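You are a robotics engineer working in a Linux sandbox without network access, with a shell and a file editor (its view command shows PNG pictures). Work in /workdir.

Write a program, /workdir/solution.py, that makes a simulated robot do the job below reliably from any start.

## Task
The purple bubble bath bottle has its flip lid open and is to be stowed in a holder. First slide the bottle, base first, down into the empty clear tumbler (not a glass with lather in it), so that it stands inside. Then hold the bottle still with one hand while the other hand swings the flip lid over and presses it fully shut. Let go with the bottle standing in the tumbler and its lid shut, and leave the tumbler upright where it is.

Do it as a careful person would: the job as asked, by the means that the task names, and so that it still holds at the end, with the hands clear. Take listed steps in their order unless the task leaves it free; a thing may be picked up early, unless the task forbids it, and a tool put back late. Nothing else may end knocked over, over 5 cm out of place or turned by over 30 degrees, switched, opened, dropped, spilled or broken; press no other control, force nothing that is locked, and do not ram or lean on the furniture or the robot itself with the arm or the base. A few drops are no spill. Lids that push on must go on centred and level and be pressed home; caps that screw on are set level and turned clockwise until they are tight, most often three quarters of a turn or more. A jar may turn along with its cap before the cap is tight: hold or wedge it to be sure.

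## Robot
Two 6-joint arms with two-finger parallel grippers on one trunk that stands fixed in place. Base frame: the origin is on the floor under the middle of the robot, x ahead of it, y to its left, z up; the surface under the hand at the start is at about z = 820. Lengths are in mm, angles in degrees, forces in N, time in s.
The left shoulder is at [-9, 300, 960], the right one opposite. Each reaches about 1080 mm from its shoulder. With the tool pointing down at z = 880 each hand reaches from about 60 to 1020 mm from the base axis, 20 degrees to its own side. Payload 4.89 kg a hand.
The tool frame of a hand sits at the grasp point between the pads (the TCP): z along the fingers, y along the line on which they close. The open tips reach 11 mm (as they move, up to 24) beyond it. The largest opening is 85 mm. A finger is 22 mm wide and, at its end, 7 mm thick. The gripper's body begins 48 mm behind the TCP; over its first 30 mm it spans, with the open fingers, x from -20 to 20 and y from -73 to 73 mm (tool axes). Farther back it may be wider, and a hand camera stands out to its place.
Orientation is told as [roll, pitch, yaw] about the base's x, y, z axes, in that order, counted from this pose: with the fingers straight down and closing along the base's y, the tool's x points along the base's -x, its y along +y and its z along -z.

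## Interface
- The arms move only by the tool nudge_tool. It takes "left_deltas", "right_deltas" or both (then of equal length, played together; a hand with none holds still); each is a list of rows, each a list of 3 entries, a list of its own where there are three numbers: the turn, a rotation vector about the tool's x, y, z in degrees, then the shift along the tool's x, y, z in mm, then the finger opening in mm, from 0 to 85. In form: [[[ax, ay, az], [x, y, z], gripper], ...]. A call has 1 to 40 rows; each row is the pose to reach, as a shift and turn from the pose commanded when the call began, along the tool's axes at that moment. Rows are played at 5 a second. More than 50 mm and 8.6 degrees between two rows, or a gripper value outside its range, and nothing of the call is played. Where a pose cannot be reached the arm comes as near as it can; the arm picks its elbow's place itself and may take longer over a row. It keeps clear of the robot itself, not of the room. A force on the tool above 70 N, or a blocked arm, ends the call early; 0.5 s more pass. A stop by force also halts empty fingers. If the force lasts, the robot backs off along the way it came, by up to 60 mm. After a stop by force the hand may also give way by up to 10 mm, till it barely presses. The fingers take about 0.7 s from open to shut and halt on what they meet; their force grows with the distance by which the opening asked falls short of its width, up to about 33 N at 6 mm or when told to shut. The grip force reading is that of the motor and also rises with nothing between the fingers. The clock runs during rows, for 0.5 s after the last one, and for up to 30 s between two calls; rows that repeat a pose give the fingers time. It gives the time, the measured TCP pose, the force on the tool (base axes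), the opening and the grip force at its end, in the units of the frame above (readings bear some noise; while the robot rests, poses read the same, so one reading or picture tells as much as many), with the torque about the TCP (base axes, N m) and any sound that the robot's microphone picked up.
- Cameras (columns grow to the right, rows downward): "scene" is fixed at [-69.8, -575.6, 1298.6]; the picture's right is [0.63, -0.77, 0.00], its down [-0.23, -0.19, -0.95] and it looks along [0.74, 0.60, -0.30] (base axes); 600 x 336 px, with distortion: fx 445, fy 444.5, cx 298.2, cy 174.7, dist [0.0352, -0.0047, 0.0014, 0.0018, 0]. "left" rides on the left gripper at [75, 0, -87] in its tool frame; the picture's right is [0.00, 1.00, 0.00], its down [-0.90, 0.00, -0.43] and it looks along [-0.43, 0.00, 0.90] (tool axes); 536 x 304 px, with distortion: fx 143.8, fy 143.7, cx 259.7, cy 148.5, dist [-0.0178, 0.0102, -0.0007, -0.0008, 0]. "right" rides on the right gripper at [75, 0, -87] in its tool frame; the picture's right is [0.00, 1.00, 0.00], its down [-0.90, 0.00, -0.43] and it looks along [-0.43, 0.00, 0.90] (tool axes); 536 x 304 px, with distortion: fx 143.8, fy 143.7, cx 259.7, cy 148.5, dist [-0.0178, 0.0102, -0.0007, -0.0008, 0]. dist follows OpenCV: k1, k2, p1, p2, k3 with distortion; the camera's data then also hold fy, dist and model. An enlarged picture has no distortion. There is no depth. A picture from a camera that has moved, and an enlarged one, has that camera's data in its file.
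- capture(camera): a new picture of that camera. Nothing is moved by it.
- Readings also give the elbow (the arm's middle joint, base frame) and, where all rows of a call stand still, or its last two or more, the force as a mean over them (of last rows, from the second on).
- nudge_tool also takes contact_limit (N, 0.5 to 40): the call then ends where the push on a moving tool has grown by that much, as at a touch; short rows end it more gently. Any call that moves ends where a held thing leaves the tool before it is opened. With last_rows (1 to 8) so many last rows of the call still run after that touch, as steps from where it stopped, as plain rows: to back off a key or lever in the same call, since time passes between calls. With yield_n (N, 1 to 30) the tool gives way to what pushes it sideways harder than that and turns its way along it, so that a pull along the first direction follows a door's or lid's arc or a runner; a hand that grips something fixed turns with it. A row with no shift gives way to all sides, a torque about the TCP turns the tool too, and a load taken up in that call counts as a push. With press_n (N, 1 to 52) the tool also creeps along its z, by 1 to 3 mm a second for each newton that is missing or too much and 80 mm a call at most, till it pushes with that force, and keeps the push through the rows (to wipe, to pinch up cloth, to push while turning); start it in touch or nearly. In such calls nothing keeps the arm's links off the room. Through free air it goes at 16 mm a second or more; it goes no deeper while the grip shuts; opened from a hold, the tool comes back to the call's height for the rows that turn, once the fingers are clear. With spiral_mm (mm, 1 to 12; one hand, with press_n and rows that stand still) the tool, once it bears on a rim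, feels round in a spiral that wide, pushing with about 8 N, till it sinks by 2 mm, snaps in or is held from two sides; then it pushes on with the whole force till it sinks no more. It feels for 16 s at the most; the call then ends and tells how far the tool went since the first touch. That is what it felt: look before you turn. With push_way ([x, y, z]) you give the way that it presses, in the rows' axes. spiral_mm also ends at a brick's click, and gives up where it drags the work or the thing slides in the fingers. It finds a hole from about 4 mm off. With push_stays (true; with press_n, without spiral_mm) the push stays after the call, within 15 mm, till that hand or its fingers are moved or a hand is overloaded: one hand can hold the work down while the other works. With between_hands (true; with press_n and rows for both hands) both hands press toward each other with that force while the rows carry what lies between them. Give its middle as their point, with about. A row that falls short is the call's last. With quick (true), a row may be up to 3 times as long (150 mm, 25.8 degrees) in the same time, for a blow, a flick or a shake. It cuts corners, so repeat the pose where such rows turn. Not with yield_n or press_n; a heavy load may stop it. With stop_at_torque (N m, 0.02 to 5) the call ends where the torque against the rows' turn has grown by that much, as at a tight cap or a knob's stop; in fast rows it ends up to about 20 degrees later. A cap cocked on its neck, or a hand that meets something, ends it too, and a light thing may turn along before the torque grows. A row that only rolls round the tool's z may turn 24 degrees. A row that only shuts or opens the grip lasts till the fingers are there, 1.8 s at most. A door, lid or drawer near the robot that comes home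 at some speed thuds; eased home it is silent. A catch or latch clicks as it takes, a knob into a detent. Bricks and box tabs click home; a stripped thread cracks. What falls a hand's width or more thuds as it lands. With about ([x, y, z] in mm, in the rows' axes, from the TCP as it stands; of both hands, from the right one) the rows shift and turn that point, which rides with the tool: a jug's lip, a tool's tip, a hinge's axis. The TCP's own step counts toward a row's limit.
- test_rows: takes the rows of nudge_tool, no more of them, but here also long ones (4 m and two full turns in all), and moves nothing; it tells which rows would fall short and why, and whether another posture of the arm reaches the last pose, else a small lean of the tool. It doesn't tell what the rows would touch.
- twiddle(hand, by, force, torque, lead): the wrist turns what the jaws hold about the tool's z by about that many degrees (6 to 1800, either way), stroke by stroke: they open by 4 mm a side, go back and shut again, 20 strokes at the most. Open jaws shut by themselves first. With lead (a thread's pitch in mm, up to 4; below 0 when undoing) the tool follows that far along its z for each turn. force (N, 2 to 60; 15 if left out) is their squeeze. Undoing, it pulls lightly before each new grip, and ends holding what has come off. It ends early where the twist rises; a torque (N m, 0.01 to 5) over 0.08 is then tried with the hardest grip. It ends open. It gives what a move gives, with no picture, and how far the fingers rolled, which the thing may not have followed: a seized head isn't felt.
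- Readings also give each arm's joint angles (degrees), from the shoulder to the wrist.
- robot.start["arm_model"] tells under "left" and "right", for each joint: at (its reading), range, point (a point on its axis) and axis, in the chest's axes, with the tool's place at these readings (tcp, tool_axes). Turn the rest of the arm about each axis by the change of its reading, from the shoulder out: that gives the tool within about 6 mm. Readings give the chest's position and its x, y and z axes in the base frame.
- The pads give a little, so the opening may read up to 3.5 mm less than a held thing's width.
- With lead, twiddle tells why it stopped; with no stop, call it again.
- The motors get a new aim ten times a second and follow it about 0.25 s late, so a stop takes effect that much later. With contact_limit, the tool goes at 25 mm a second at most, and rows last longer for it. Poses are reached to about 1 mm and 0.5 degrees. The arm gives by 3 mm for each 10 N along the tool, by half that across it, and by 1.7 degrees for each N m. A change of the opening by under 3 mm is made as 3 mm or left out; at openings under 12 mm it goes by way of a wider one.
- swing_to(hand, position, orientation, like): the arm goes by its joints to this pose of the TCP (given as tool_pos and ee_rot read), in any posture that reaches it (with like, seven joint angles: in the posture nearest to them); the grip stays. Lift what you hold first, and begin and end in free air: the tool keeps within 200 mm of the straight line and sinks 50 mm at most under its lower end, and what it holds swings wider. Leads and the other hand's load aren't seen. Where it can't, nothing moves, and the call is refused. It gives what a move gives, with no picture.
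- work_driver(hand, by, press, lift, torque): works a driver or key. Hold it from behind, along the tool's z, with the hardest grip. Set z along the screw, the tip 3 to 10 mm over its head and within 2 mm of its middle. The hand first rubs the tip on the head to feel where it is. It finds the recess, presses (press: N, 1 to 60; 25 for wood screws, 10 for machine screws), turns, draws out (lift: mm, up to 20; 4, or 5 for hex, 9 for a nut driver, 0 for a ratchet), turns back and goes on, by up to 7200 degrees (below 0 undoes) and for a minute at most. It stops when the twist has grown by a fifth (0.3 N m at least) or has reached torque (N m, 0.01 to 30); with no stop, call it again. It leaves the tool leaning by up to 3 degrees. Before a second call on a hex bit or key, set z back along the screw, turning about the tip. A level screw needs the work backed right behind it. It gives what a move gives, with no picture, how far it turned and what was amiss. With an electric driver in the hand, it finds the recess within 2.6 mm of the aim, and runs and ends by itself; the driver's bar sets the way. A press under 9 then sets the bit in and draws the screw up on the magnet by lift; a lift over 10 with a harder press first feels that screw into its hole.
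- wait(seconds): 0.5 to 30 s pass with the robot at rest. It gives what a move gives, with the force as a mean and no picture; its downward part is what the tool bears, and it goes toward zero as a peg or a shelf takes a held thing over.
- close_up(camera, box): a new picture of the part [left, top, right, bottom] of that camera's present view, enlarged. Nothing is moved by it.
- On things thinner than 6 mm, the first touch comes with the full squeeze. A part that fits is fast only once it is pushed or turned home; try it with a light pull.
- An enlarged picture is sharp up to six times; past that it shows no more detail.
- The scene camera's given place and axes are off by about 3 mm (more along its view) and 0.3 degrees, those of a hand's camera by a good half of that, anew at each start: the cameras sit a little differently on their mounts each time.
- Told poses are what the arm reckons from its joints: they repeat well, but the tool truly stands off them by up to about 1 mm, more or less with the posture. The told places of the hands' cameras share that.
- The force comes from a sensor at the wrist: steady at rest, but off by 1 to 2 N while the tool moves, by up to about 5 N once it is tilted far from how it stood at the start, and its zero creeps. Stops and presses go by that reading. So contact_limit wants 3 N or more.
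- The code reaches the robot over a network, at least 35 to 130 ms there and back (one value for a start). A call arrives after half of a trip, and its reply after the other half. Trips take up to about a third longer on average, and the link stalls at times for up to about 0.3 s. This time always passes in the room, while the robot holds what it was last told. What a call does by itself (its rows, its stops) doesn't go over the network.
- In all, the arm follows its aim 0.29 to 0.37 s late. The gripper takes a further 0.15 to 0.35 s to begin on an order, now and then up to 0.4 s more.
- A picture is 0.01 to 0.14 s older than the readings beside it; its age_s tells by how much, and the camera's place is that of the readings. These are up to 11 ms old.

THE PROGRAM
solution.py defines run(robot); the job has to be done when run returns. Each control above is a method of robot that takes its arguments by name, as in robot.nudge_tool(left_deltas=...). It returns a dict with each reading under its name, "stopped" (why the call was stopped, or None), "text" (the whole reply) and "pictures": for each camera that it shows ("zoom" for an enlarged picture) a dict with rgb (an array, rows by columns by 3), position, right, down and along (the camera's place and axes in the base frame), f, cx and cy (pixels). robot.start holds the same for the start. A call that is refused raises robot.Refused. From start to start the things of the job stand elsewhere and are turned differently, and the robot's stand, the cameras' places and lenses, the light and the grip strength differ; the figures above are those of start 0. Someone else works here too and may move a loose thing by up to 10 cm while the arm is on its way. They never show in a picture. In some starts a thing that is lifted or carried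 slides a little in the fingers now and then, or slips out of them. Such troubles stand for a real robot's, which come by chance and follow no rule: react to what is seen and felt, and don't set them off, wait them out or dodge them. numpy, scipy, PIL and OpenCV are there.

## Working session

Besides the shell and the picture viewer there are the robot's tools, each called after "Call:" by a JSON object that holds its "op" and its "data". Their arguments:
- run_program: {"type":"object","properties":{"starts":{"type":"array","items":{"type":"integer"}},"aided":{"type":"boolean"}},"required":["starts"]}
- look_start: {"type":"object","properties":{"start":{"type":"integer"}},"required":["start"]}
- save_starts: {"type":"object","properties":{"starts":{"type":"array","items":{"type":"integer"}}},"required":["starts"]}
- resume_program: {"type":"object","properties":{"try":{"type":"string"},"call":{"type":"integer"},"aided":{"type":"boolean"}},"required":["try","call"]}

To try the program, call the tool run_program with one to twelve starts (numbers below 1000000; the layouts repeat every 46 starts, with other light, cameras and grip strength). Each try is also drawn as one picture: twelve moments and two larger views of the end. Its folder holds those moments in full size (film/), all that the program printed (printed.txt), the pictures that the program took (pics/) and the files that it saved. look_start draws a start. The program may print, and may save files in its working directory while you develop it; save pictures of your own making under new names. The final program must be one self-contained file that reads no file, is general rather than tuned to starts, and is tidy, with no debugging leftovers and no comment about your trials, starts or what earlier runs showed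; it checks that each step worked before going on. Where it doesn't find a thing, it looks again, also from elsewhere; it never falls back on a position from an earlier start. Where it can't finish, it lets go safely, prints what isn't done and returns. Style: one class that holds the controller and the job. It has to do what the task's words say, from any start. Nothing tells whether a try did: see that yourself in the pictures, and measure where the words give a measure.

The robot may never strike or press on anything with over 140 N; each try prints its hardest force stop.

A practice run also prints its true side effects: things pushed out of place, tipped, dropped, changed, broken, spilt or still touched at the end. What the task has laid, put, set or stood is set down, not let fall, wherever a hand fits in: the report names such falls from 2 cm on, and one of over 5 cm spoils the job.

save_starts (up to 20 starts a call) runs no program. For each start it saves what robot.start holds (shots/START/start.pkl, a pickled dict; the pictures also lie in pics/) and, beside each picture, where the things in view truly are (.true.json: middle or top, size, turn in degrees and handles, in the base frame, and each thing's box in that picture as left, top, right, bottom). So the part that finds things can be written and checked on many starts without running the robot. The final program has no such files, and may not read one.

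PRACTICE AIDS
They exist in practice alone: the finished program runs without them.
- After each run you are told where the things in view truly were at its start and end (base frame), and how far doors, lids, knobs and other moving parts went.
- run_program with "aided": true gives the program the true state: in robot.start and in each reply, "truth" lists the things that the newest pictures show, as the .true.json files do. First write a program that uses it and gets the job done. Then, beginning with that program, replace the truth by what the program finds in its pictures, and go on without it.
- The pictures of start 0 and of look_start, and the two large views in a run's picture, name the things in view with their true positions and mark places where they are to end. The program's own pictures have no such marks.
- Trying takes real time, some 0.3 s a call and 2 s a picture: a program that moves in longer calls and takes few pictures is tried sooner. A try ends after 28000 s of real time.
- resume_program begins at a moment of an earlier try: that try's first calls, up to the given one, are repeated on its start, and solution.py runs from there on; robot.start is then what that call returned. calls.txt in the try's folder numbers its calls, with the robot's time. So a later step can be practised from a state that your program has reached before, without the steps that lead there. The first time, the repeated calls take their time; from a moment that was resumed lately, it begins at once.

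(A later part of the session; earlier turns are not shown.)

View /workdir/view/m0.png

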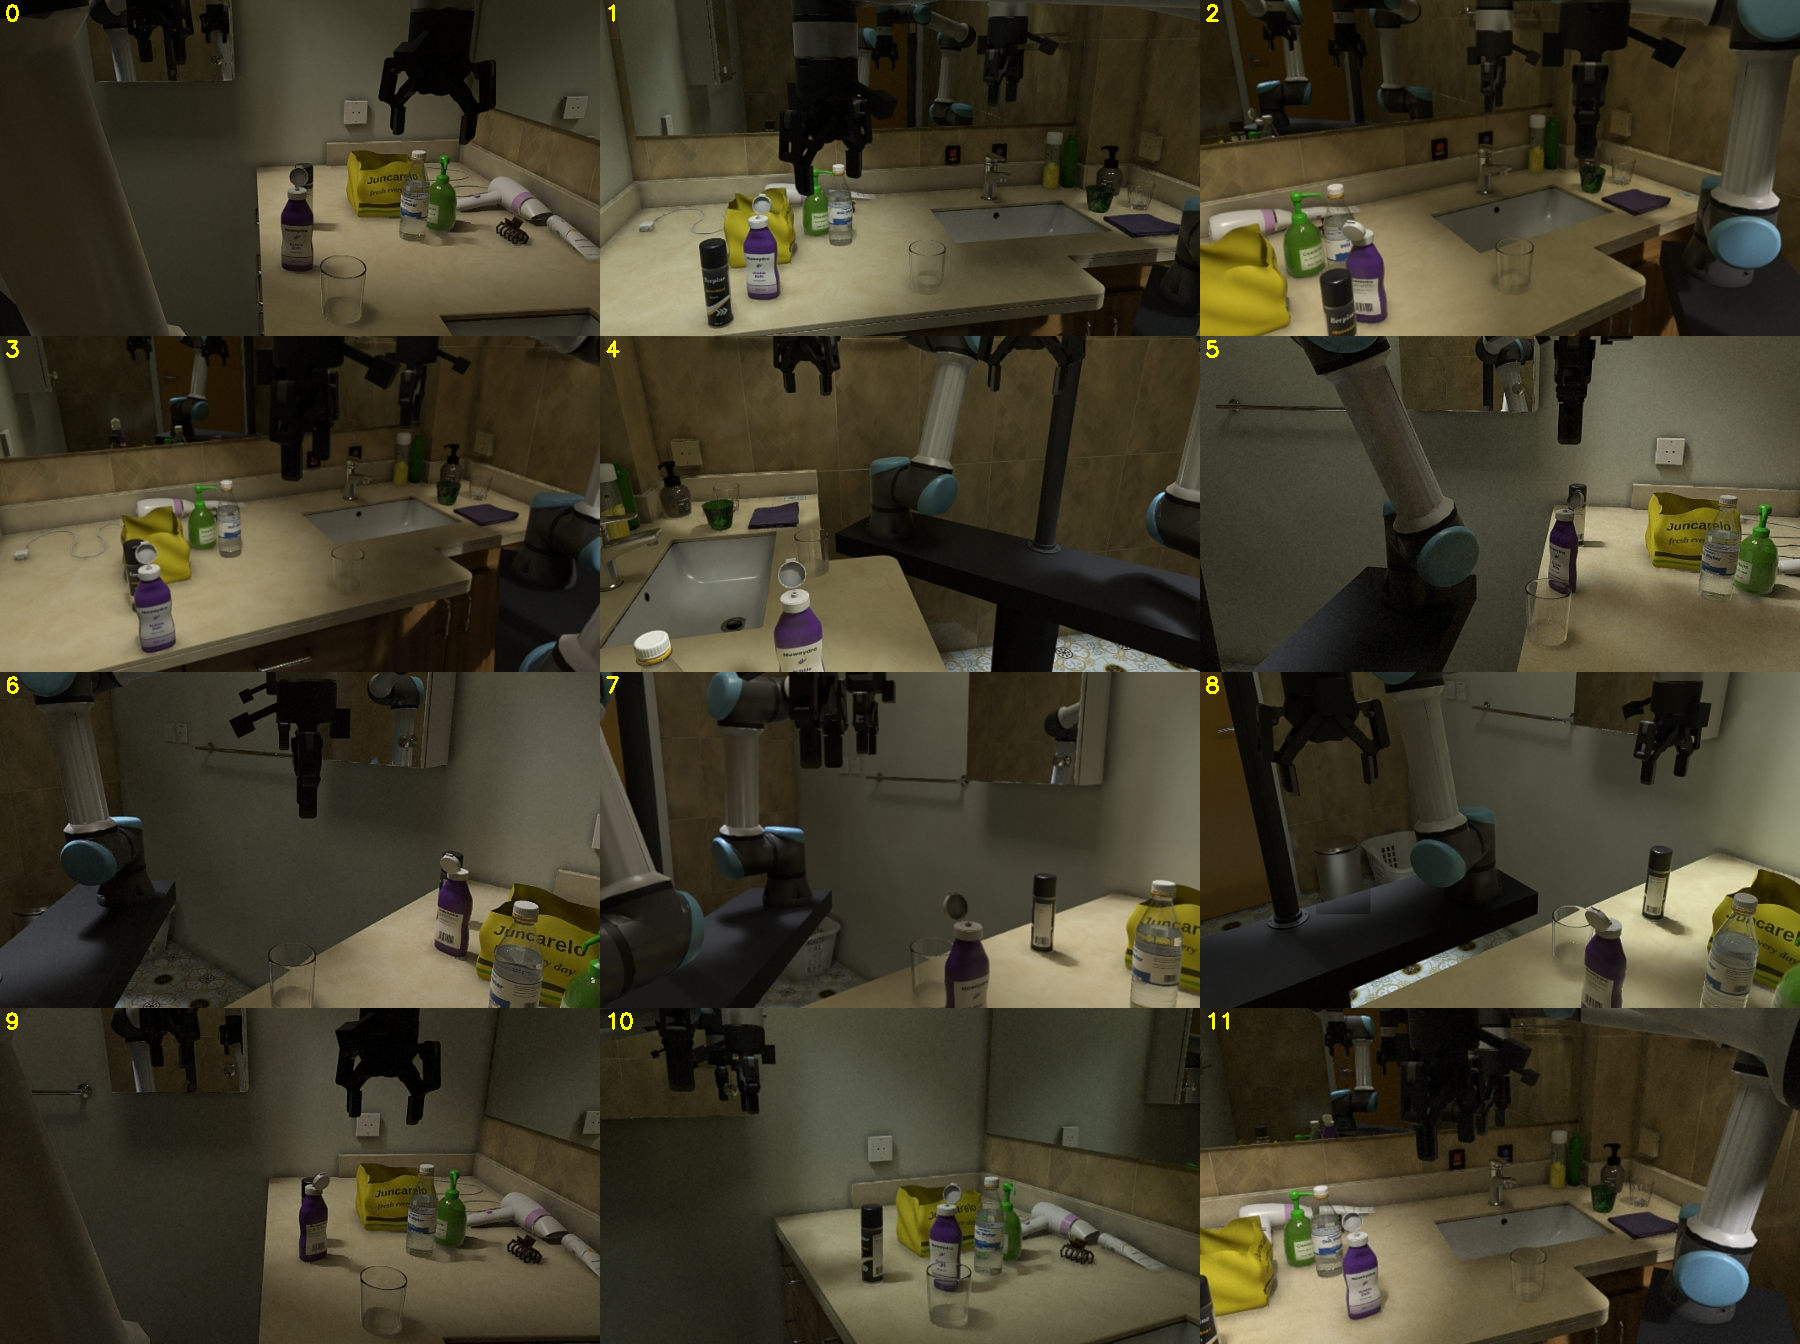

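View /workdir/view/m1.png

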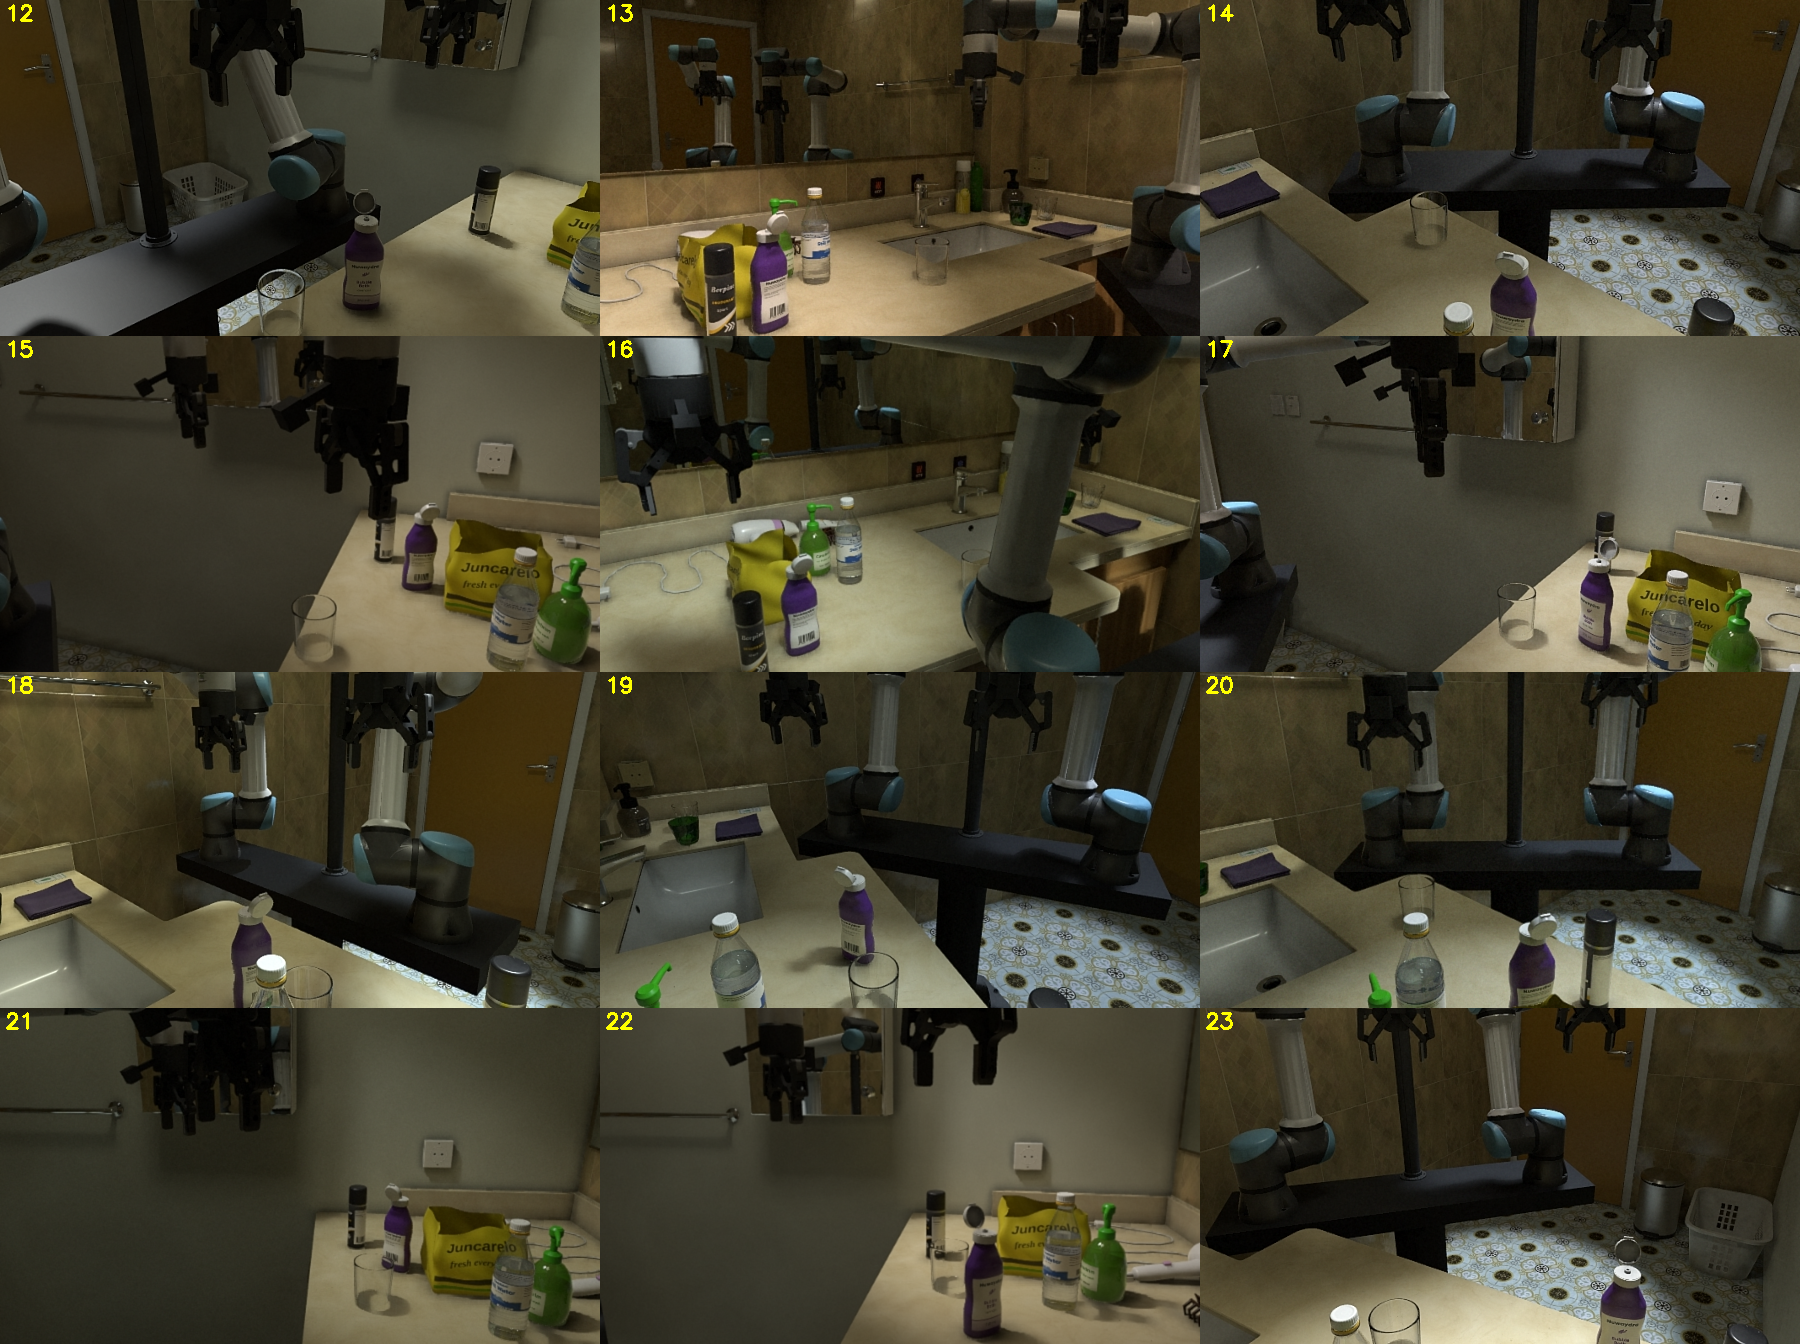

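```bash
cd /workdir; cat > dev/summ.py <<'E'
import pickle,json,glob,os,sys,numpy as np
ids=sorted(int(x) for x in os.listdir('shots'))
names=set()
for i in ids:
    s=pickle.load(open(f'shots/{i}/start.pkl','rb'))
    th={}
    for c in('scene','left','right'):
        for t in json.load(open(f'shots/{i}/pics/000_{c}.true.json'))['things']:
            th.setdefault(t['name'],dict(t,cams=[]))['cams'].append(c[0])
    names|=set(th)
    b=th['bubble bath bottle'];t=th['spare tumbler'];l=th['bubble bath bottle flip lid']
    g=lambda n:[int(x) for x in th[n]['centre'][:2]] if n in th else None
    print(i,'B',g('bubble bath bottle'),int(b['yaw']),''.join(b['cams']),'T',g('spare tumbler'),''.join(t['cams']),'d',int(np.hypot(*(np.array(b['centre'])-t['centre'])[:2])),l['now'],'deo',g('lid'),'wb',g('white lid'), {tuple(b['size']),tuple(t['size'])}=={(68.,42.,175.),(80.,78.,92.)})
print(names)
E
python3 dev/summ.py
```

```text
0 B [581, -44] -57 slr T [508, -206] slr d 177 110.0 deo None wb [870, -170] True
1 B [825, 131] -149 slr T [559, -97] slr d 350 110.0 deo [819, 241] wb None True
2 B [759, -57] 3 slr T [508, -223] slr d 300 110.0 deo [742, 64] wb [870, -170] True
3 B [794, 241] -134 slr T [513, -125] slr d 461 110.0 deo None wb None True
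4 B [689, -155] 141 slr T [390, -420] slr d 399 110.0 deo None wb None True
5 B [372, 472] -45 slr T [354, 284] slr d 188 110.0 deo [395, 750] wb [685, 495] True
6 B [840, 58] 127 slr T [510, -112] slr d 371 110.0 deo None wb [834, -205] True
7 B [572, -279] 37 slr T [522, -158] slr d 130 110.0 deo None wb None True
8 B [573, 330] -177 slr T [430, 405] slr d 161 110.0 deo [430, 661] wb [685, 495] True
9 B [644, -35] 163 slr T [537, -283] slr d 270 110.0 deo [705, 26] wb [834, -205] True
10 B [903, 61] -54 slr T [843, -52] slr d 127 110.0 deo [780, 160] wb None True
11 B [687, -68] -124 slr T [405, -274] slr d 349 110.0 deo None wb [870, -170] True
12 B [415, 169] 49 slr T [366, 21] slr d 155 110.0 deo [430, 585] wb [685, 445] True
13 B [873, 67] 61 slr T [608, -222] slr d 392 110.0 deo None wb [870, -170] True
14 B [735, -98] -109 slr T [409, -253] slr d 360 110.0 deo [821, 142] wb None True
15 B [899, 93] 158 slr T [588, 11] slr d 321 110.0 deo None wb [870, -170] True
16 B [471, 633] 97 slr T [488, 199] slr d 434 110.0 deo [430, 731] wb None True
17 B [817, -78] -66 slr T [679, 0] slr d 158 110.0 deo None wb [870, -240] True
18 B [563, 324] -8 slr T [552, 428] slr d 104 110.0 deo [430, 661] wb [685, 495] True
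19 B [653, -85] -99 slr T [767, 0] slr d 142 110.0 deo [812, 248] wb [870, -170] True
20 B [829, -16] -70 slr T [483, -242] slr d 413 110.0 deo [771, 93] wb [870, -170] True
21 B [926, 52] 94 slr T [762, -15] slr d 177 110.0 deo None wb None True
22 B [678, -158] -5 slr T [753, 12] slr d 185 110.0 deo [844, 166] wb None True
23 B [844, 231] 63 slr T [740, -113] slr d 359 110.0 deo None wb None True
24 B [836, 35] 166 slr T [853, 202] slr d 167 110.0 deo None wb None True
25 B [867, 28] -13 slr T [666, -38] slr d 211 110.0 deo None wb None True
26 B [726, 159] 27 slr T [530, -204] slr d 412 110.0 deo None wb [870, -170] True
27 B [526, 555] 75 slr T [481, 150] slr d 407 110.0 deo [430, 638] wb [685, 495] True
28 B [979, 183] 167 slr T [665, -93] slr d 418 110.0 deo None wb [834, -205] True
29 B [707, -48] -10 slr T [516, -55] slr d 191 110.0 deo [811, 250] wb None True
30 B [420, 445] 127 slr T [394, 237] slr d 209 110.0 deo [348, 750] wb [685, 495] True
31 B [910, 267] -142 slr T [689, 14] slr d 335 110.0 deo None wb None True
32 B [502, -129] -111 slr T [412, -397] slr d 282 110.0 deo None wb None True
33 B [539, 613] 38 slr T [349, 377] slr d 302 110.0 deo [430, 628] wb [685, 495] True
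{'dish soap pump', 'wall cabinet mirror door', 'spare tumbler', 'white lid', 'dish soap bottle', 'bubble bath bottle', 'face cloth', 'lid', 'deodorant can', 'bubble bath bottle flip lid', 'paper bag', 'water bottle'}
```

```bash
cd /workdir; cat > solution.py <<'E'
import numpy as np, pickle, time, os
from scipy.spatial.transform import Rotation as Rot
R0=np.diag([-1.,1,-1])
def pose(r,h):
    return np.array(r[h+'_tool_pos']), Rot.from_euler('xyz',r[h+'_ee_rot'],degrees=True).as_matrix()@R0
def rows(p0,Ra,p1,Rb,g):
    rv=Rot.from_matrix(Ra.T@Rb).as_rotvec(degrees=True); d=Ra.T@(p1-p0)
    n=int(max(1,np.ceil(np.linalg.norm(d)/30),np.ceil(np.linalg.norm(rv)/7)))
    return [[list(rv*k/n),list(d*k/n),g] for k in range(1,n+1)]
def toolR(az,el):
    a,e=np.radians([az,el])
    z=np.array([np.cos(a)*np.cos(e),np.sin(a)*np.cos(e),-np.sin(e)])
    y=np.array([-np.sin(a),np.cos(a),0])
    x=np.cross(y,z)
    return np.c_[-x,-y,z]
def proj(p,X):
    d=np.array(X)-p['position']; z=d@p['along']
    return np.array([p['cx']+p['f']*(d@p['right'])/z,p['cy']+p['f']*(d@p['down'])/z])
def run(robot):
    print(os.getcwd(), [m for m in dir(robot) if not m.startswith('_')])
    s=robot.start; out=[]
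    T={t['name']:t for t in s['truth']} if isinstance(s['truth'],list) else s['truth']
    print(T)
    B=np.array(T['bubble bath bottle']['centre']);G=np.array(T['spare tumbler']['centre'])
    def zoom(cam,p,X,half):
        u,v=proj(p,X); t=time.time()
        r=robot.close_up(camera=cam,box=[int(u-half),int(v-half),int(u+half),int(v+half)])
        z=r['pictures']['zoom']; out.append(z); print(cam,[int(u-half),int(v-half),int(u+half),int(v+half)],z['rgb'].shape,z['f'],z['cx'],z['cy'],time.time()-t,r.get('t'))
        return r
    r=zoom('scene',s['pictures']['scene'],B+[0,0,20],60); print(r['text'],r.keys())
    zoom('scene',s['pictures']['scene'],G,45)
    zoom('scene',s['pictures']['scene'],B+[0,0,90],20)
    r=s
    for h,az,el,X,dist in (('right',33,60,B+[0,0,40],200),('right',33,30,B+[0,0,40],130),('left',-57,60,B+[0,0,40],200),('left',-57,20,B+[0,0,40],130)):
        if h=='left' and el==60:
            p,R=pose(r,'right'); r=robot.nudge_tool(right_deltas=rows(p,R,np.array([400,-450,1200.]),R,85))
        R1=toolR(az,el)
        if el>50: R1=R1
        p1=X-dist*R1[:,2]
        p,R=pose(r,h); t=time.time()
        rr=rows(p,R,p1,R1,85)
        print(robot.test_rows(**{h+'_deltas':rr})['text'])
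        r=robot.nudge_tool(**{h+'_deltas':rr}); print(len(rr),time.time()-t,r['text'],list(r['pictures']),p1)
        c=robot.capture(camera=h); pc=c['pictures'][h]; out.append(pc)
        zoom(h,pc,B+[0,0,20],70)
        zoom(h,pc,B+[0,0,90],30)
    pickle.dump(out,open('out.pkl','wb'))
E
```

```text
(no output)
```

Call:
{"op": "run_program", "data": {"starts": [0], "aided": true}}

```text
start 0: the program crashed; ended at 0 s after 2 calls; force stops 0; side effects: none; picture: runs/003_start0/film.png
truly, at the start (base frame, mm): bubble bath bottle middle [581.0, -44.0, 908.0], turned -57.0 degrees; spare tumbler middle [508.0, -206.0, 866.0], turned 61.0 degrees; bubble bath bottle flip lid middle [606.0, -28.0, 1014.0], turned to 110.0 degrees (shut 0.0, open 150.0); white lid middle [870.0, -170.0, 1030.0], turned -105.0 degrees
truly, at the end (base frame, mm): bubble bath bottle middle [581.0, -44.0, 908.0], turned -57.0 degrees; spare tumbler middle [508.0, -206.0, 866.0], turned 61.0 degrees; bubble bath bottle flip lid middle [606.0, -28.0, 1014.0], turned to 110.0 degrees (shut 0.0, open 150.0); white lid middle [870.0, -170.0, 1030.0], turned -105.0 degrees
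truly, parts that move: bubble bath bottle flip lid turns from 0 (shut) to 150 (open) degrees: 110 at the start, 110 to 110 on the way, 110 at the end
/workdir/runs/003_start0 ['Refused', 'start']
{'bubble bath bottle': {'name': 'bubble bath bottle', 'centre': [581.0, -44.0, 908.0], 'size': [68.0, 42.0, 175.0], 'yaw': -57.0, 'tilt': 0, 'foot_top_z': [820.0, 995.0]}, 'spare tumbler': {'name': 'spare tumbler', 'centre': [508.0, -206.0, 866.0], 'size': [80.0, 78.0, 92.0], 'yaw': 61.0, 'tilt': 0, 'foot_top_z': [820.0, 912.0]}, 'bubble bath bottle flip lid': {'name': 'bubble bath bottle flip lid', 'centre': [606.0, -28.0, 1014.0], 'handles': [[609.0, -26.0, 1035.0]], 'moves': 'turns', 'axis': [-0.54, 0.84, 0.0], 'pivot': [597.0, -34.0, 997.0], 'now': 110.0, 'shut_open': [0.0, 150.0]}, 'white lid': {'name': 'white lid', 'centre': [870.0, -170.0, 1030.0], 'size': [32.0, 32.0, 13.0], 'yaw': -105.0, 'tilt': 0, 'foot_top_z': [1023.0, 1036.0]}}
scene [238, 162, 358, 282] (332, 600, 3) 1232.4 300.6 35.2 1.7268588542938232 None
2.77 times; it has an f, cx and cy of its own dict_keys(['stopped', 'text', '2.77 times; it has an f, cx and cy of its own', 'truth', 'pictures'])
Traceback (most recent call last):
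  File "solution.py", line 31, in run
    zoom('scene',s['pictures']['scene'],G,45)
    ~~~~^^^^^^^^^^^^^^^^^^^^^^^^^^^^^^^^^^^^^
  File "solution.py", line 27, in zoom
    r=robot.close_up(camera=cam,box=[int(u-half),int(v-half),int(u+half),int(v+half)])
Refused: 337 is not a number from 0 to 336
```

```bash
cd /workdir; python3 - <<'E'
s=open('solution.py').read()
s=s.replace("u,v=proj(p,X); t=time.time()","u,v=proj(p,X); t=time.time(); H,W=p['rgb'].shape[:2]; u=np.clip(u,half,W-half); v=np.clip(v,half,H-half)")
s=s.replace("    print(T)\n","")
open('solution.py','w').write(s)
E
```

```text
(no output)
```

Call:
{"op": "run_program", "data": {"starts": [0], "aided": true}}

```text
start 0: the program ran to its end; ended at 18 s after 24 calls; force stops 0; side effects: none; picture: runs/004_start0/film.png
truly, at the start (base frame, mm): bubble bath bottle middle [581.0, -44.0, 908.0], turned -57.0 degrees; spare tumbler middle [508.0, -206.0, 866.0], turned 61.0 degrees; bubble bath bottle flip lid middle [606.0, -28.0, 1014.0], turned to 110.0 degrees (shut 0.0, open 150.0); white lid middle [870.0, -170.0, 1030.0], turned -105.0 degrees
truly, at the end (base frame, mm): bubble bath bottle middle [581.0, -44.0, 908.0], turned -57.0 degrees; spare tumbler middle [508.0, -206.0, 866.0], turned 61.0 degrees; bubble bath bottle flip lid middle [606.0, -28.0, 1014.0], turned to 110.0 degrees (shut 0.0, open 150.0); lid middle [755.0, 77.0, 964.0], turned -135.0 degrees; deodorant can middle [755.0, 77.0, 897.0], turned -135.0 degrees; top right drawer middle [743.0, -78.0, 664.0], slid to 0.0 (shut 0.0, open 380.0); white lid middle [870.0, -170.0, 1030.0], turned -105.0 degrees; water bottle middle [870.0, -170.0, 926.0], turned -105.0 degrees
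truly, parts that move: bubble bath bottle flip lid turns from 0 (shut) to 150 (open) degrees: 110 at the start, 110 to 110 on the way, 110 at the end; top right drawer slides from 0 (shut) to 380 (open) mm: 0 at the start, 0 to 0 on the way, 0 at the end
2, 0.11]
right_finger_gap: 85.3
right_finger_force: 0.1
right_joint angles: [14.1, 4.9, 0.0, 143.7, 207.3, 73.8, 170.3]
right_elbow: [94.1, -404.0, 1383.1]
right joints allow a turn about the tool's z of: [0.0, -340.0]
chest position: [-0.1, 0.2, 960.0]
chest axes: [[1.0, 0.0, 0.0002], [0.0, 1.0, 0.0], [-0.0002, 0.0, 1.0]] [] [ 486.57969776 -105.31726123 1013.        ]
right [189, 70, 329, 210] (306, 536, 3) 312.3 269.2 171.5 0.610173225402832 None
right [229, 77, 289, 137] (306, 536, 3) 731.1 271.2 364.7 0.5006022453308105 None
every row is in reach
18 6.261671304702759 t: 15.2
left_tool_pos: [526.6, 40.1, 1121.2]
left_ee_rot: [0.1, 30.0, 123.3]
left_force: [-0.3, 0.0, 0.9]
left_moment: [0.04, 0.0, 0.04]
left_finger_gap: 85.3
left_finger_force: 0.0
left_joint angles: [18.9, -0.3, 0.0, 104.3, 128.4, 72.0, 146.0]
left_elbow: [56.0, 413.9, 1385.0]
right_tool_pos: [401.1, -449.8, 1200.0]
right_ee_rot: [0.2, 59.8, -146.8]
right_force: [0.2, -0.9, 1.4]
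right_moment: [0.02, 0.11, 0.13]
right_finger_gap: 85.3
right_finger_force: 0.1
right_joint angles: [-78.7, -42.8, 0.0, 117.5, 42.3, 36.5, 51.6]
right_elbow: [10.0, -135.0, 1272.0]
left joints allow a turn about the tool's z of: [320.0, -30.0]
chest position: [0.1, 0.2, 960.0]
chest axes: [[1.0, 0.0, 0.0], [0.0, 1.0, 0.0], [0.0, 0.0, 1.0]] [] [ 526.5360965    39.86705679 1121.20508076]
left [190, 53, 330, 193] (306, 536, 3) 312.3 267.0 208.8 0.6010761260986328 None
left [230, 82, 290, 142] (306, 536, 3) 731.1 266.2 339.2 0.5661277770996094 None
every row is in reach
6 3.172536611557007 t: 17.4
left_tool_pos: [514.8, 58.5, 992.2]
left_ee_rot: [-0.7, 69.8, 121.9]
left_force: [-1.2, 1.6, 1.6]
left_moment: [0.11, 0.07, 0.1]
left_finger_gap: 85.3
left_finger_force: 0.1
left_joint angles: [6.2, 21.6, 0.0, 137.3, 218.5, 43.0, 156.5]
left_elbow: [215.0, 396.0, 1355.1]
right_tool_pos: [401.3, -450.0, 1200.0]
right_ee_rot: [0.2, 59.8, -146.8]
right_force: [0.5, -1.0, 1.3]
right_moment: [0.02, 0.13, 0.17]
right_finger_gap: 85.3
right_finger_force: 0.0
right_joint angles: [-78.7, -42.8, 0.0, 117.5, 42.2, 36.5, 51.5]
right_elbow: [10.0, -135.0, 1272.0]
left joints allow a turn about the tool's z of: [330.0, -10.0]
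chest position: [0.3, 0.3, 960.0]
chest axes: [[1.0, 0.0, -0.0002], [0.0, 1.0, -0.0001], [0.0002, 0.0001, 1.0]] [] [514.46687331  58.45203072 992.46261863]
left [189, 71, 329, 211] (306, 536, 3) 312.3 269.2 169.3 0.799816370010376 None
left [229, 72, 289, 132] (306, 536, 3) 730.1 271.2 390.2 0.8197755813598633 None
```

```bash
cd /workdir; ls runs/004_start0 runs/004_start0/pics | head -60; cat runs/004_start0/calls.txt | cut -c1-150; head -30 runs/004_start0/printed.txt; python3 - <<'E'
import pickle,numpy as np,cv2
o=pickle.load(open('runs/004_start0/out.pkl','rb'))
ims=[]
for p in o:
    im=np.zeros((336,600,3),np.uint8); a=p['rgb'][:,:,::-1]; im[:a.shape[0],:a.shape[1]]=(255*(a/255.)**0.7).astype(np.uint8); ims.append(im)
cv2.imwrite('view/a.png',np.vstack([np.hstack(ims[i:i+3]) for i in range(0,len(ims),3)]))
print({k:v for k,v in o[4].items() if k!='rgb'})
E
```

```text
runs/004_start0:
calls.txt
film
film.png
out.pkl
pics
printed.txt
solution.py

runs/004_start0/pics:
000_left.json
000_left.png
000_right.json
000_right.png
000_scene.json
000_scene.png
001_zoom.json
001_zoom.png
002_zoom.json
002_zoom.png
003_zoom.json
003_zoom.png
007_right.json
007_right.png
008_zoom.json
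008_zoom.png
009_zoom.json
009_zoom.png
012_right.json
012_right.png
013_zoom.json
013_zoom.png
014_zoom.json
014_zoom.png
019_left.json
019_left.png
020_zoom.json
020_zoom.png
021_zoom.json
021_zoom.png
025_left.json
025_left.png
026_zoom.json
026_zoom.png
027_zoom.json
027_zoom.png
1 0.0 s close_up
2 0.1 s close_up
3 0.1 s close_up
4 0.2 s test_rows
5 5.4 s nudge_tool
6 5.4 s capture
7 5.5 s close_up
8 5.6 s close_up
9 5.7 s test_rows
10 7.3 s nudge_tool
11 7.3 s capture
12 7.4 s close_up
13 7.5 s close_up
14 10.9 s nudge_tool
15 10.9 s test_rows
16 15.2 s nudge_tool
17 15.2 s capture
18 15.3 s close_up
19 15.3 s close_up
20 15.4 s test_rows
21 17.4 s nudge_tool
22 17.4 s capture
23 17.5 s close_up
24 17.5 s close_up
/workdir/runs/004_start0 ['Refused', 'start']
scene [238, 162, 358, 282] (332, 600, 3) 1232.4 300.6 35.2 1.7384343147277832 None
2.77 times; it has an f, cx and cy of its own dict_keys(['stopped', 'text', '2.77 times; it has an f, cx and cy of its own', 'truth', 'pictures'])
scene [298, 246, 388, 336] (332, 600, 3) 1652.9 134.4 -264.4 0.7171070575714111 None
scene [278, 170, 318, 210] (332, 600, 3) 3687.0 301.7 38.8 0.6722297668457031 None
every row is in reach
22 7.539702653884888 t: 5.4
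left_tool_pos: [379.0, 82.5, 1261.3]
left_ee_rot: [-0.1, -0.1, 0.0]
left_force: [-0.1, 0.2, -0.1]
left_moment: [-0.03, -0.01, 0.0]
left_finger_gap: 85.3
left_finger_force: 0.0
left_joint angles: [29.8, -4.0, 0.0, 76.3, 72.5, 90.0, 29.8]
left_elbow: [31.2, 429.1, 1384.1]
right_tool_pos: [496.9, -98.9, 1121.8]
right_ee_rot: [-0.1, 30.0, -147.1]
right_force: [0.0, -0.6, 0.6]
right_moment: [0.06, 0.0, 0.03]
right_finger_gap: 85.3
right_finger_force: 0.0
right_joint angles: [18.7, -9.1, 0.0, 113.5, 133.6, 82.8, 167.6]
right_elbow: [-6.3, -435.0, 1379.8]
right joints allow a turn about the tool's z of: [0.0, -340.0]
chest position: [0.1, 0.2, 960.0]
chest axes: [[1.0, 0.0, 0.0], [0.0, 1.0, 0.0], [0.0, 0.0, 1.0]] [] [ 497.13294321  -98.4639035  1121.20508076]
right [189, 53, 329, 193] (306, 536, 3) 312.3 269.2 208.8 0.8612027168273926 None
right [229, 82, 289, 142] (306, 536, 3) 731.1 271.2 339.2 0.628040075302124 None
every row is in reach
5 2.5014488697052 t: 7.3
{'position': array([ 515.1,  -88.4, 1234.6]), 'right': array([ 0.5467, -0.8374, -0.0016]), 'down': array([-0.8348, -0.5448, -0.0785]), 'along': array([ 0.0648,  0.0443, -0.997 ]), 'f': 312.3, 'cx': 269.2, 'cy': 208.8, 'age_s': 0.044}
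```

View /workdir/view/a.png

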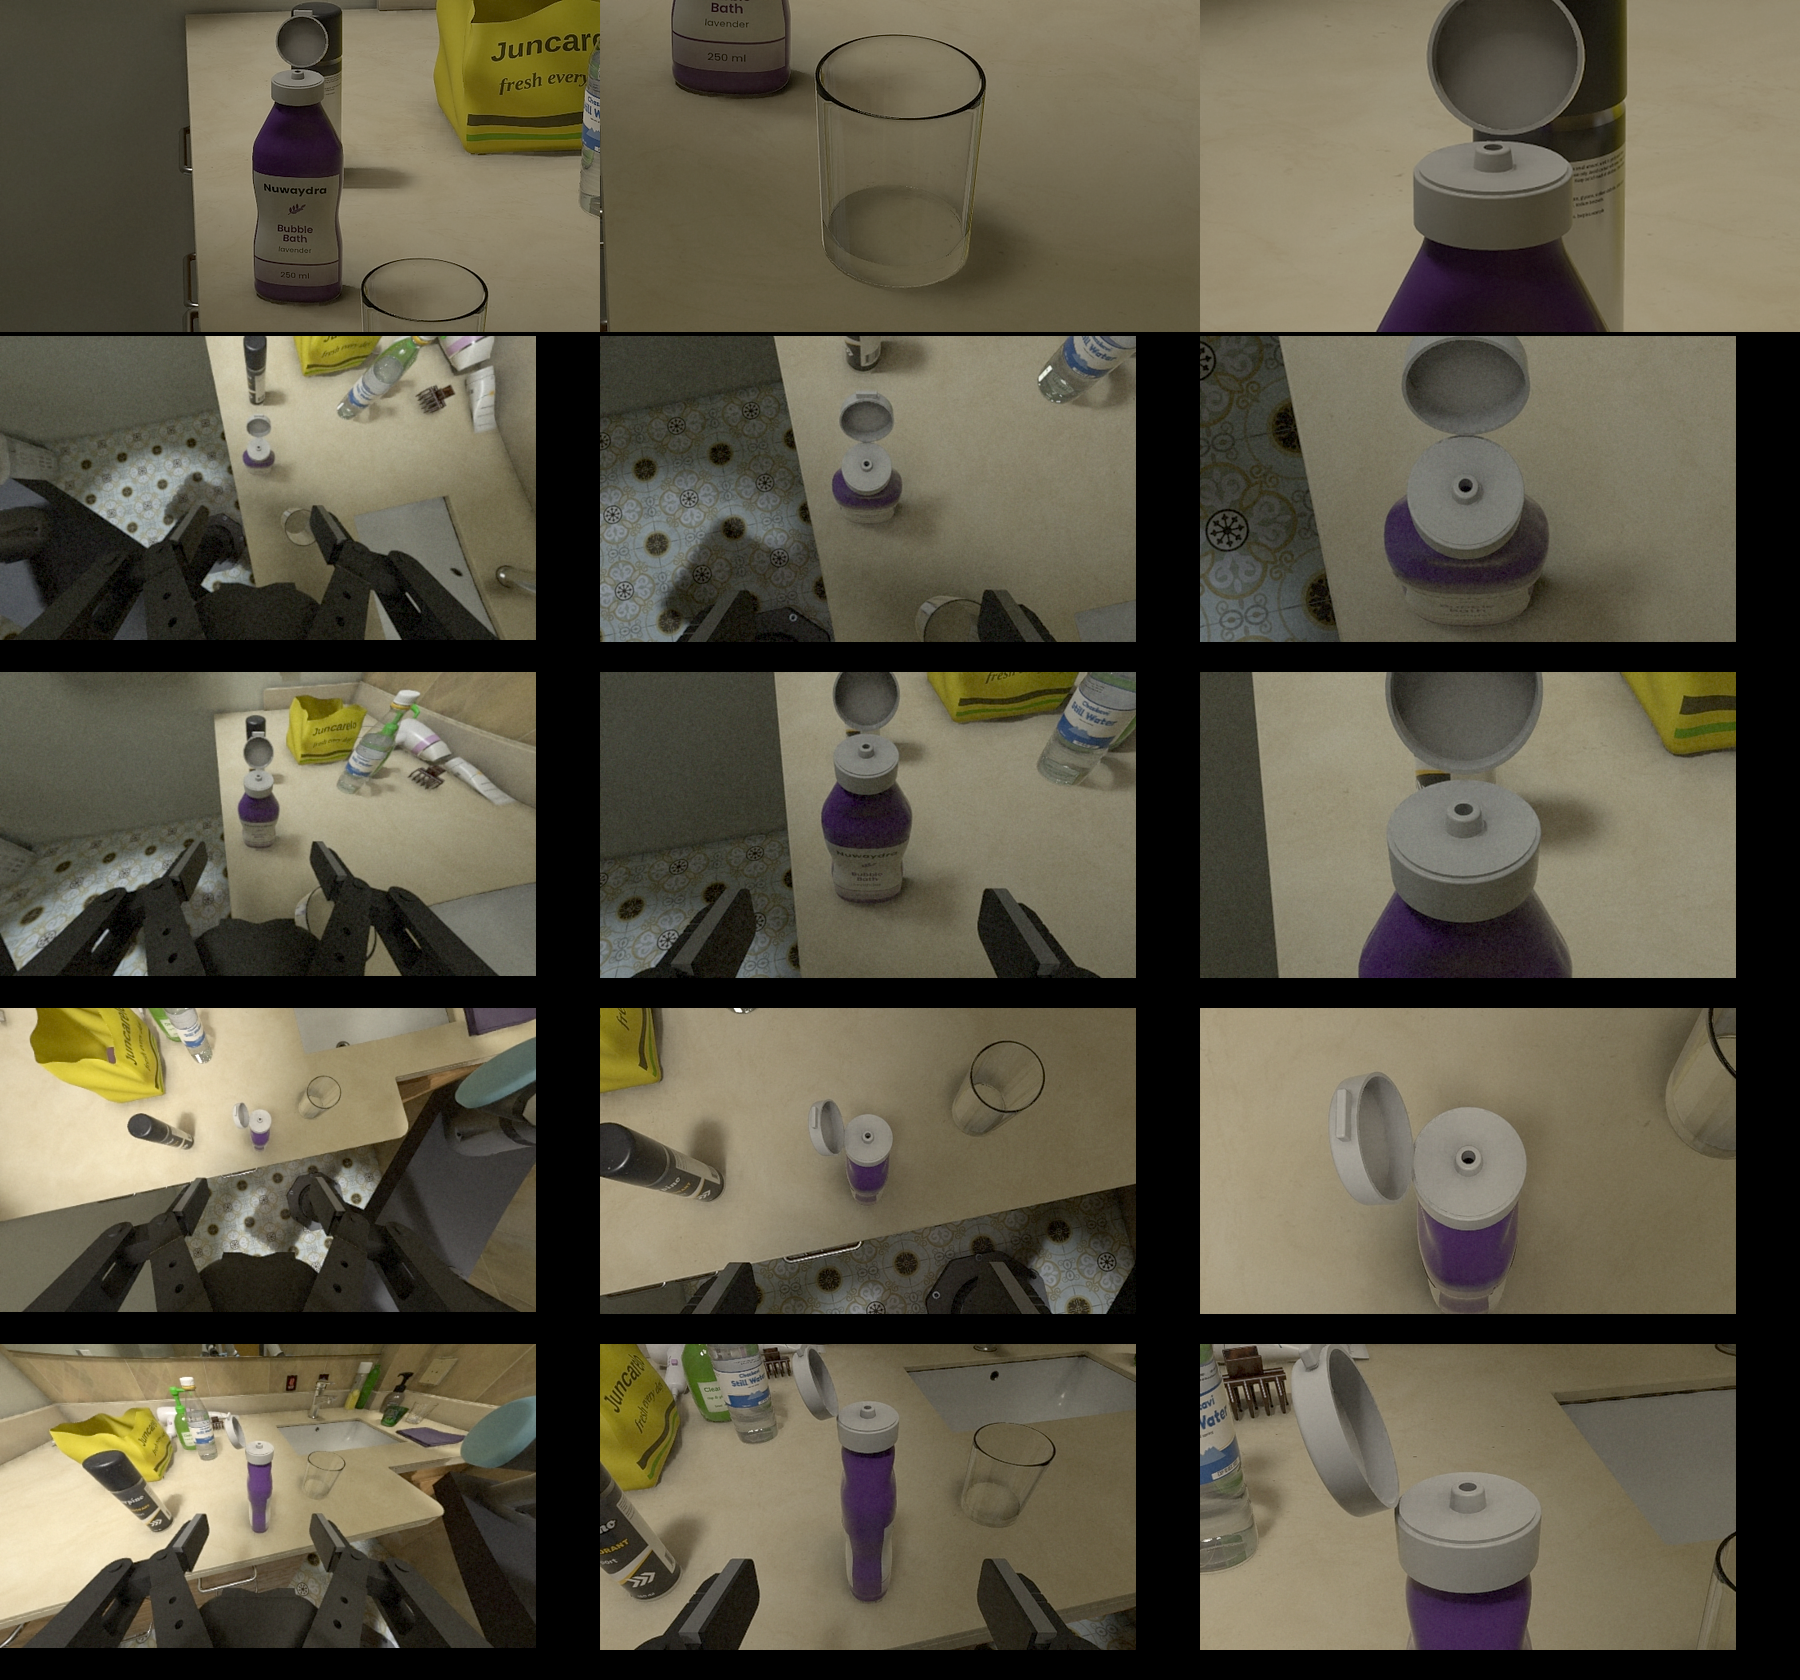

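```bash
cd /workdir; cat > dev/common.py <<'E'
import numpy as np, pickle, time, os
from scipy.spatial.transform import Rotation as Rot
R0=np.diag([-1.,1,-1])
def pose(r,h):
    return np.array(r[h+'_tool_pos']), Rot.from_euler('xyz',r[h+'_ee_rot'],degrees=True).as_matrix()@R0
def rows(p0,Ra,p1,Rb,g,step=30):
    rv=Rot.from_matrix(Ra.T@Rb).as_rotvec(degrees=True); d=Ra.T@(p1-p0)
    n=int(max(1,np.ceil(np.linalg.norm(d)/step),np.ceil(np.linalg.norm(rv)/7)))
    return [[list(rv*k/n),list(d*k/n),g] for k in range(1,n+1)]
def toolR(az,el):
    a,e=np.radians([az,el])
    z=np.array([np.cos(a)*np.cos(e),np.sin(a)*np.cos(e),-np.sin(e)])
    y=np.array([-np.sin(a),np.cos(a),0])
    return np.c_[np.cross(y,z),y,z]
def proj(p,X):
    d=np.array(X)-p['position']; z=d@p['along']
    return np.stack([p['cx']+p['f']*(d@p['right'])/z,p['cy']+p['f']*(d@p['down'])/z],-1)
E
cat dev/common.py > solution.py; cat >> solution.py <<'E'
def run(robot):
    s=robot.start; out=[]; sc=s['pictures']['scene']
    h='right'
    p,R=pose(s,'left'); r=robot.nudge_tool(left_deltas=rows(p,R,np.array([450,420,1250.]),R,85))
    X=np.array([560,-190,1060.])
    v=X-sc['position']; az=np.degrees(np.arctan2(v[1],v[0]))
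    for a,g in ((az-90,85),(az,85),(az,42),(az,0)):
        p,R=pose(r,h); R1=toolR(a,90)
        r=robot.nudge_tool(right_deltas=rows(p,R,X,R1,g)); r=robot.wait(seconds=1.0)
        p,R=pose(r,h)
        u,w=proj(sc,p-60*R[:,2]); half=85
        u=np.clip(u,half,600-half); w=np.clip(w,half,336-half)
        z=robot.close_up(camera='scene',box=[int(u-half),int(w-half),int(u+half),int(w+half)])['pictures']['zoom']
        out.append((z,p,R,robot.capture(camera=h)['pictures'][h]))
        print(r['right_finger_gap'])
    pickle.dump(out,open('out.pkl','wb'))
E
```

```text
(no output)
```

Call:
{"op": "run_program", "data": {"starts": [6]}}

```text
start 6: the program ran to its end; ended at 18 s after 17 calls; force stops 0; side effects: none; picture: runs/005_start6/film.png
truly, at the start (base frame, mm): bubble bath bottle middle [840.0, 58.0, 908.0], turned 127.0 degrees; spare tumbler middle [510.0, -112.0, 866.0], turned 122.0 degrees; bubble bath bottle flip lid middle [816.0, 40.0, 1014.0], turned to 110.0 degrees (shut 0.0, open 150.0); white lid middle [834.0, -205.0, 1030.0], turned -105.0 degrees; water bottle middle [834.0, -205.0, 926.0], turned -105.0 degrees
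truly, at the end (base frame, mm): bubble bath bottle middle [840.0, 58.0, 908.0], turned 127.0 degrees; spare tumbler middle [510.0, -112.0, 866.0], turned 122.0 degrees; bubble bath bottle flip lid middle [816.0, 40.0, 1014.0], turned to 110.0 degrees (shut 0.0, open 150.0); white lid middle [834.0, -205.0, 1030.0], turned -105.0 degrees; water bottle middle [834.0, -205.0, 926.0], turned -105.0 degrees; wall cabinet mirror door middle [727.0, 598.0, 1429.0], turned to 0.0 degrees (shut 0.0, open 105.0); dish soap pump middle [934.0, -229.0, 991.0], slid to -0.0 (shut 0.0, open 15.0); dish soap bottle middle [940.0, -226.0, 889.0], turned -115.0 degrees; top right drawer middle [707.0, -114.0, 664.0], slid to 0.0 (shut 0.0, open 380.0)
truly, parts that move: bubble bath bottle flip lid turns from 0 (shut) to 150 (open) degrees: 110 at the start, 110 to 110 on the way, 110 at the end; wall cabinet mirror door turns from 0 (shut) to 105 (open) degrees: 0 at the start, 0 to 0 on the way, 0 at the end; dish soap pump slides from 0 (shut) to 15 (open) mm: -0 at the start, -0 to -0 on the way, -0 at the end; top right drawer slides from 0 (shut) to 380 (open) mm: 0 at the start, 0 to 0 on the way, 0 at the end
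85.1
85.1
41.6
0.0
```

```bash
cd /workdir; python3 - <<'E'
import sys; sys.path.insert(0,'dev')
from common import *
import cv2
o=pickle.load(open('runs/005_start6/out.pkl','rb'))
ims=[];hs=[]
for k,(z,p,R,hc) in enumerate(o):
    ax=R[:,0] if k==0 else R[:,1]
    S=1.7
    a,b=np.meshgrid(np.arange(-130*S,130*S)/S,np.arange(-220*S,50*S)/S)
    X=p+a[...,None]*ax+b[...,None]*R[:,2]
    uv=proj(z,X).astype(np.float32)
    im=cv2.remap((255*(z['rgb'][:,:,::-1]/255.)**0.45).astype(np.uint8),uv[...,0],uv[...,1],cv2.INTER_LINEAR)
    for t in range(-120,130,20):
        for s in range(-220,50,20): cv2.circle(im,(int((t+130)*S),int((s+220)*S)),1,(0,255,255) if t and s else (0,0,255),-1)
    for t in range(-120,130,40): cv2.putText(im,str(t),(int((t+122)*S),im.shape[0]-3),0,0.4,(0,255,0))
    for s in range(-200,50,40): cv2.putText(im,str(s),(0,int((s+222)*S)),0,0.4,(0,255,0))
    ims.append(im); hs.append(cv2.resize((255*(hc['rgb'][:,:,::-1]/255.)**0.7).astype(np.uint8),(im.shape[1],250)))
cv2.imwrite('view/a.png',np.vstack([np.hstack(ims),np.hstack(hs)]))
E
```

```text
(no output)
```

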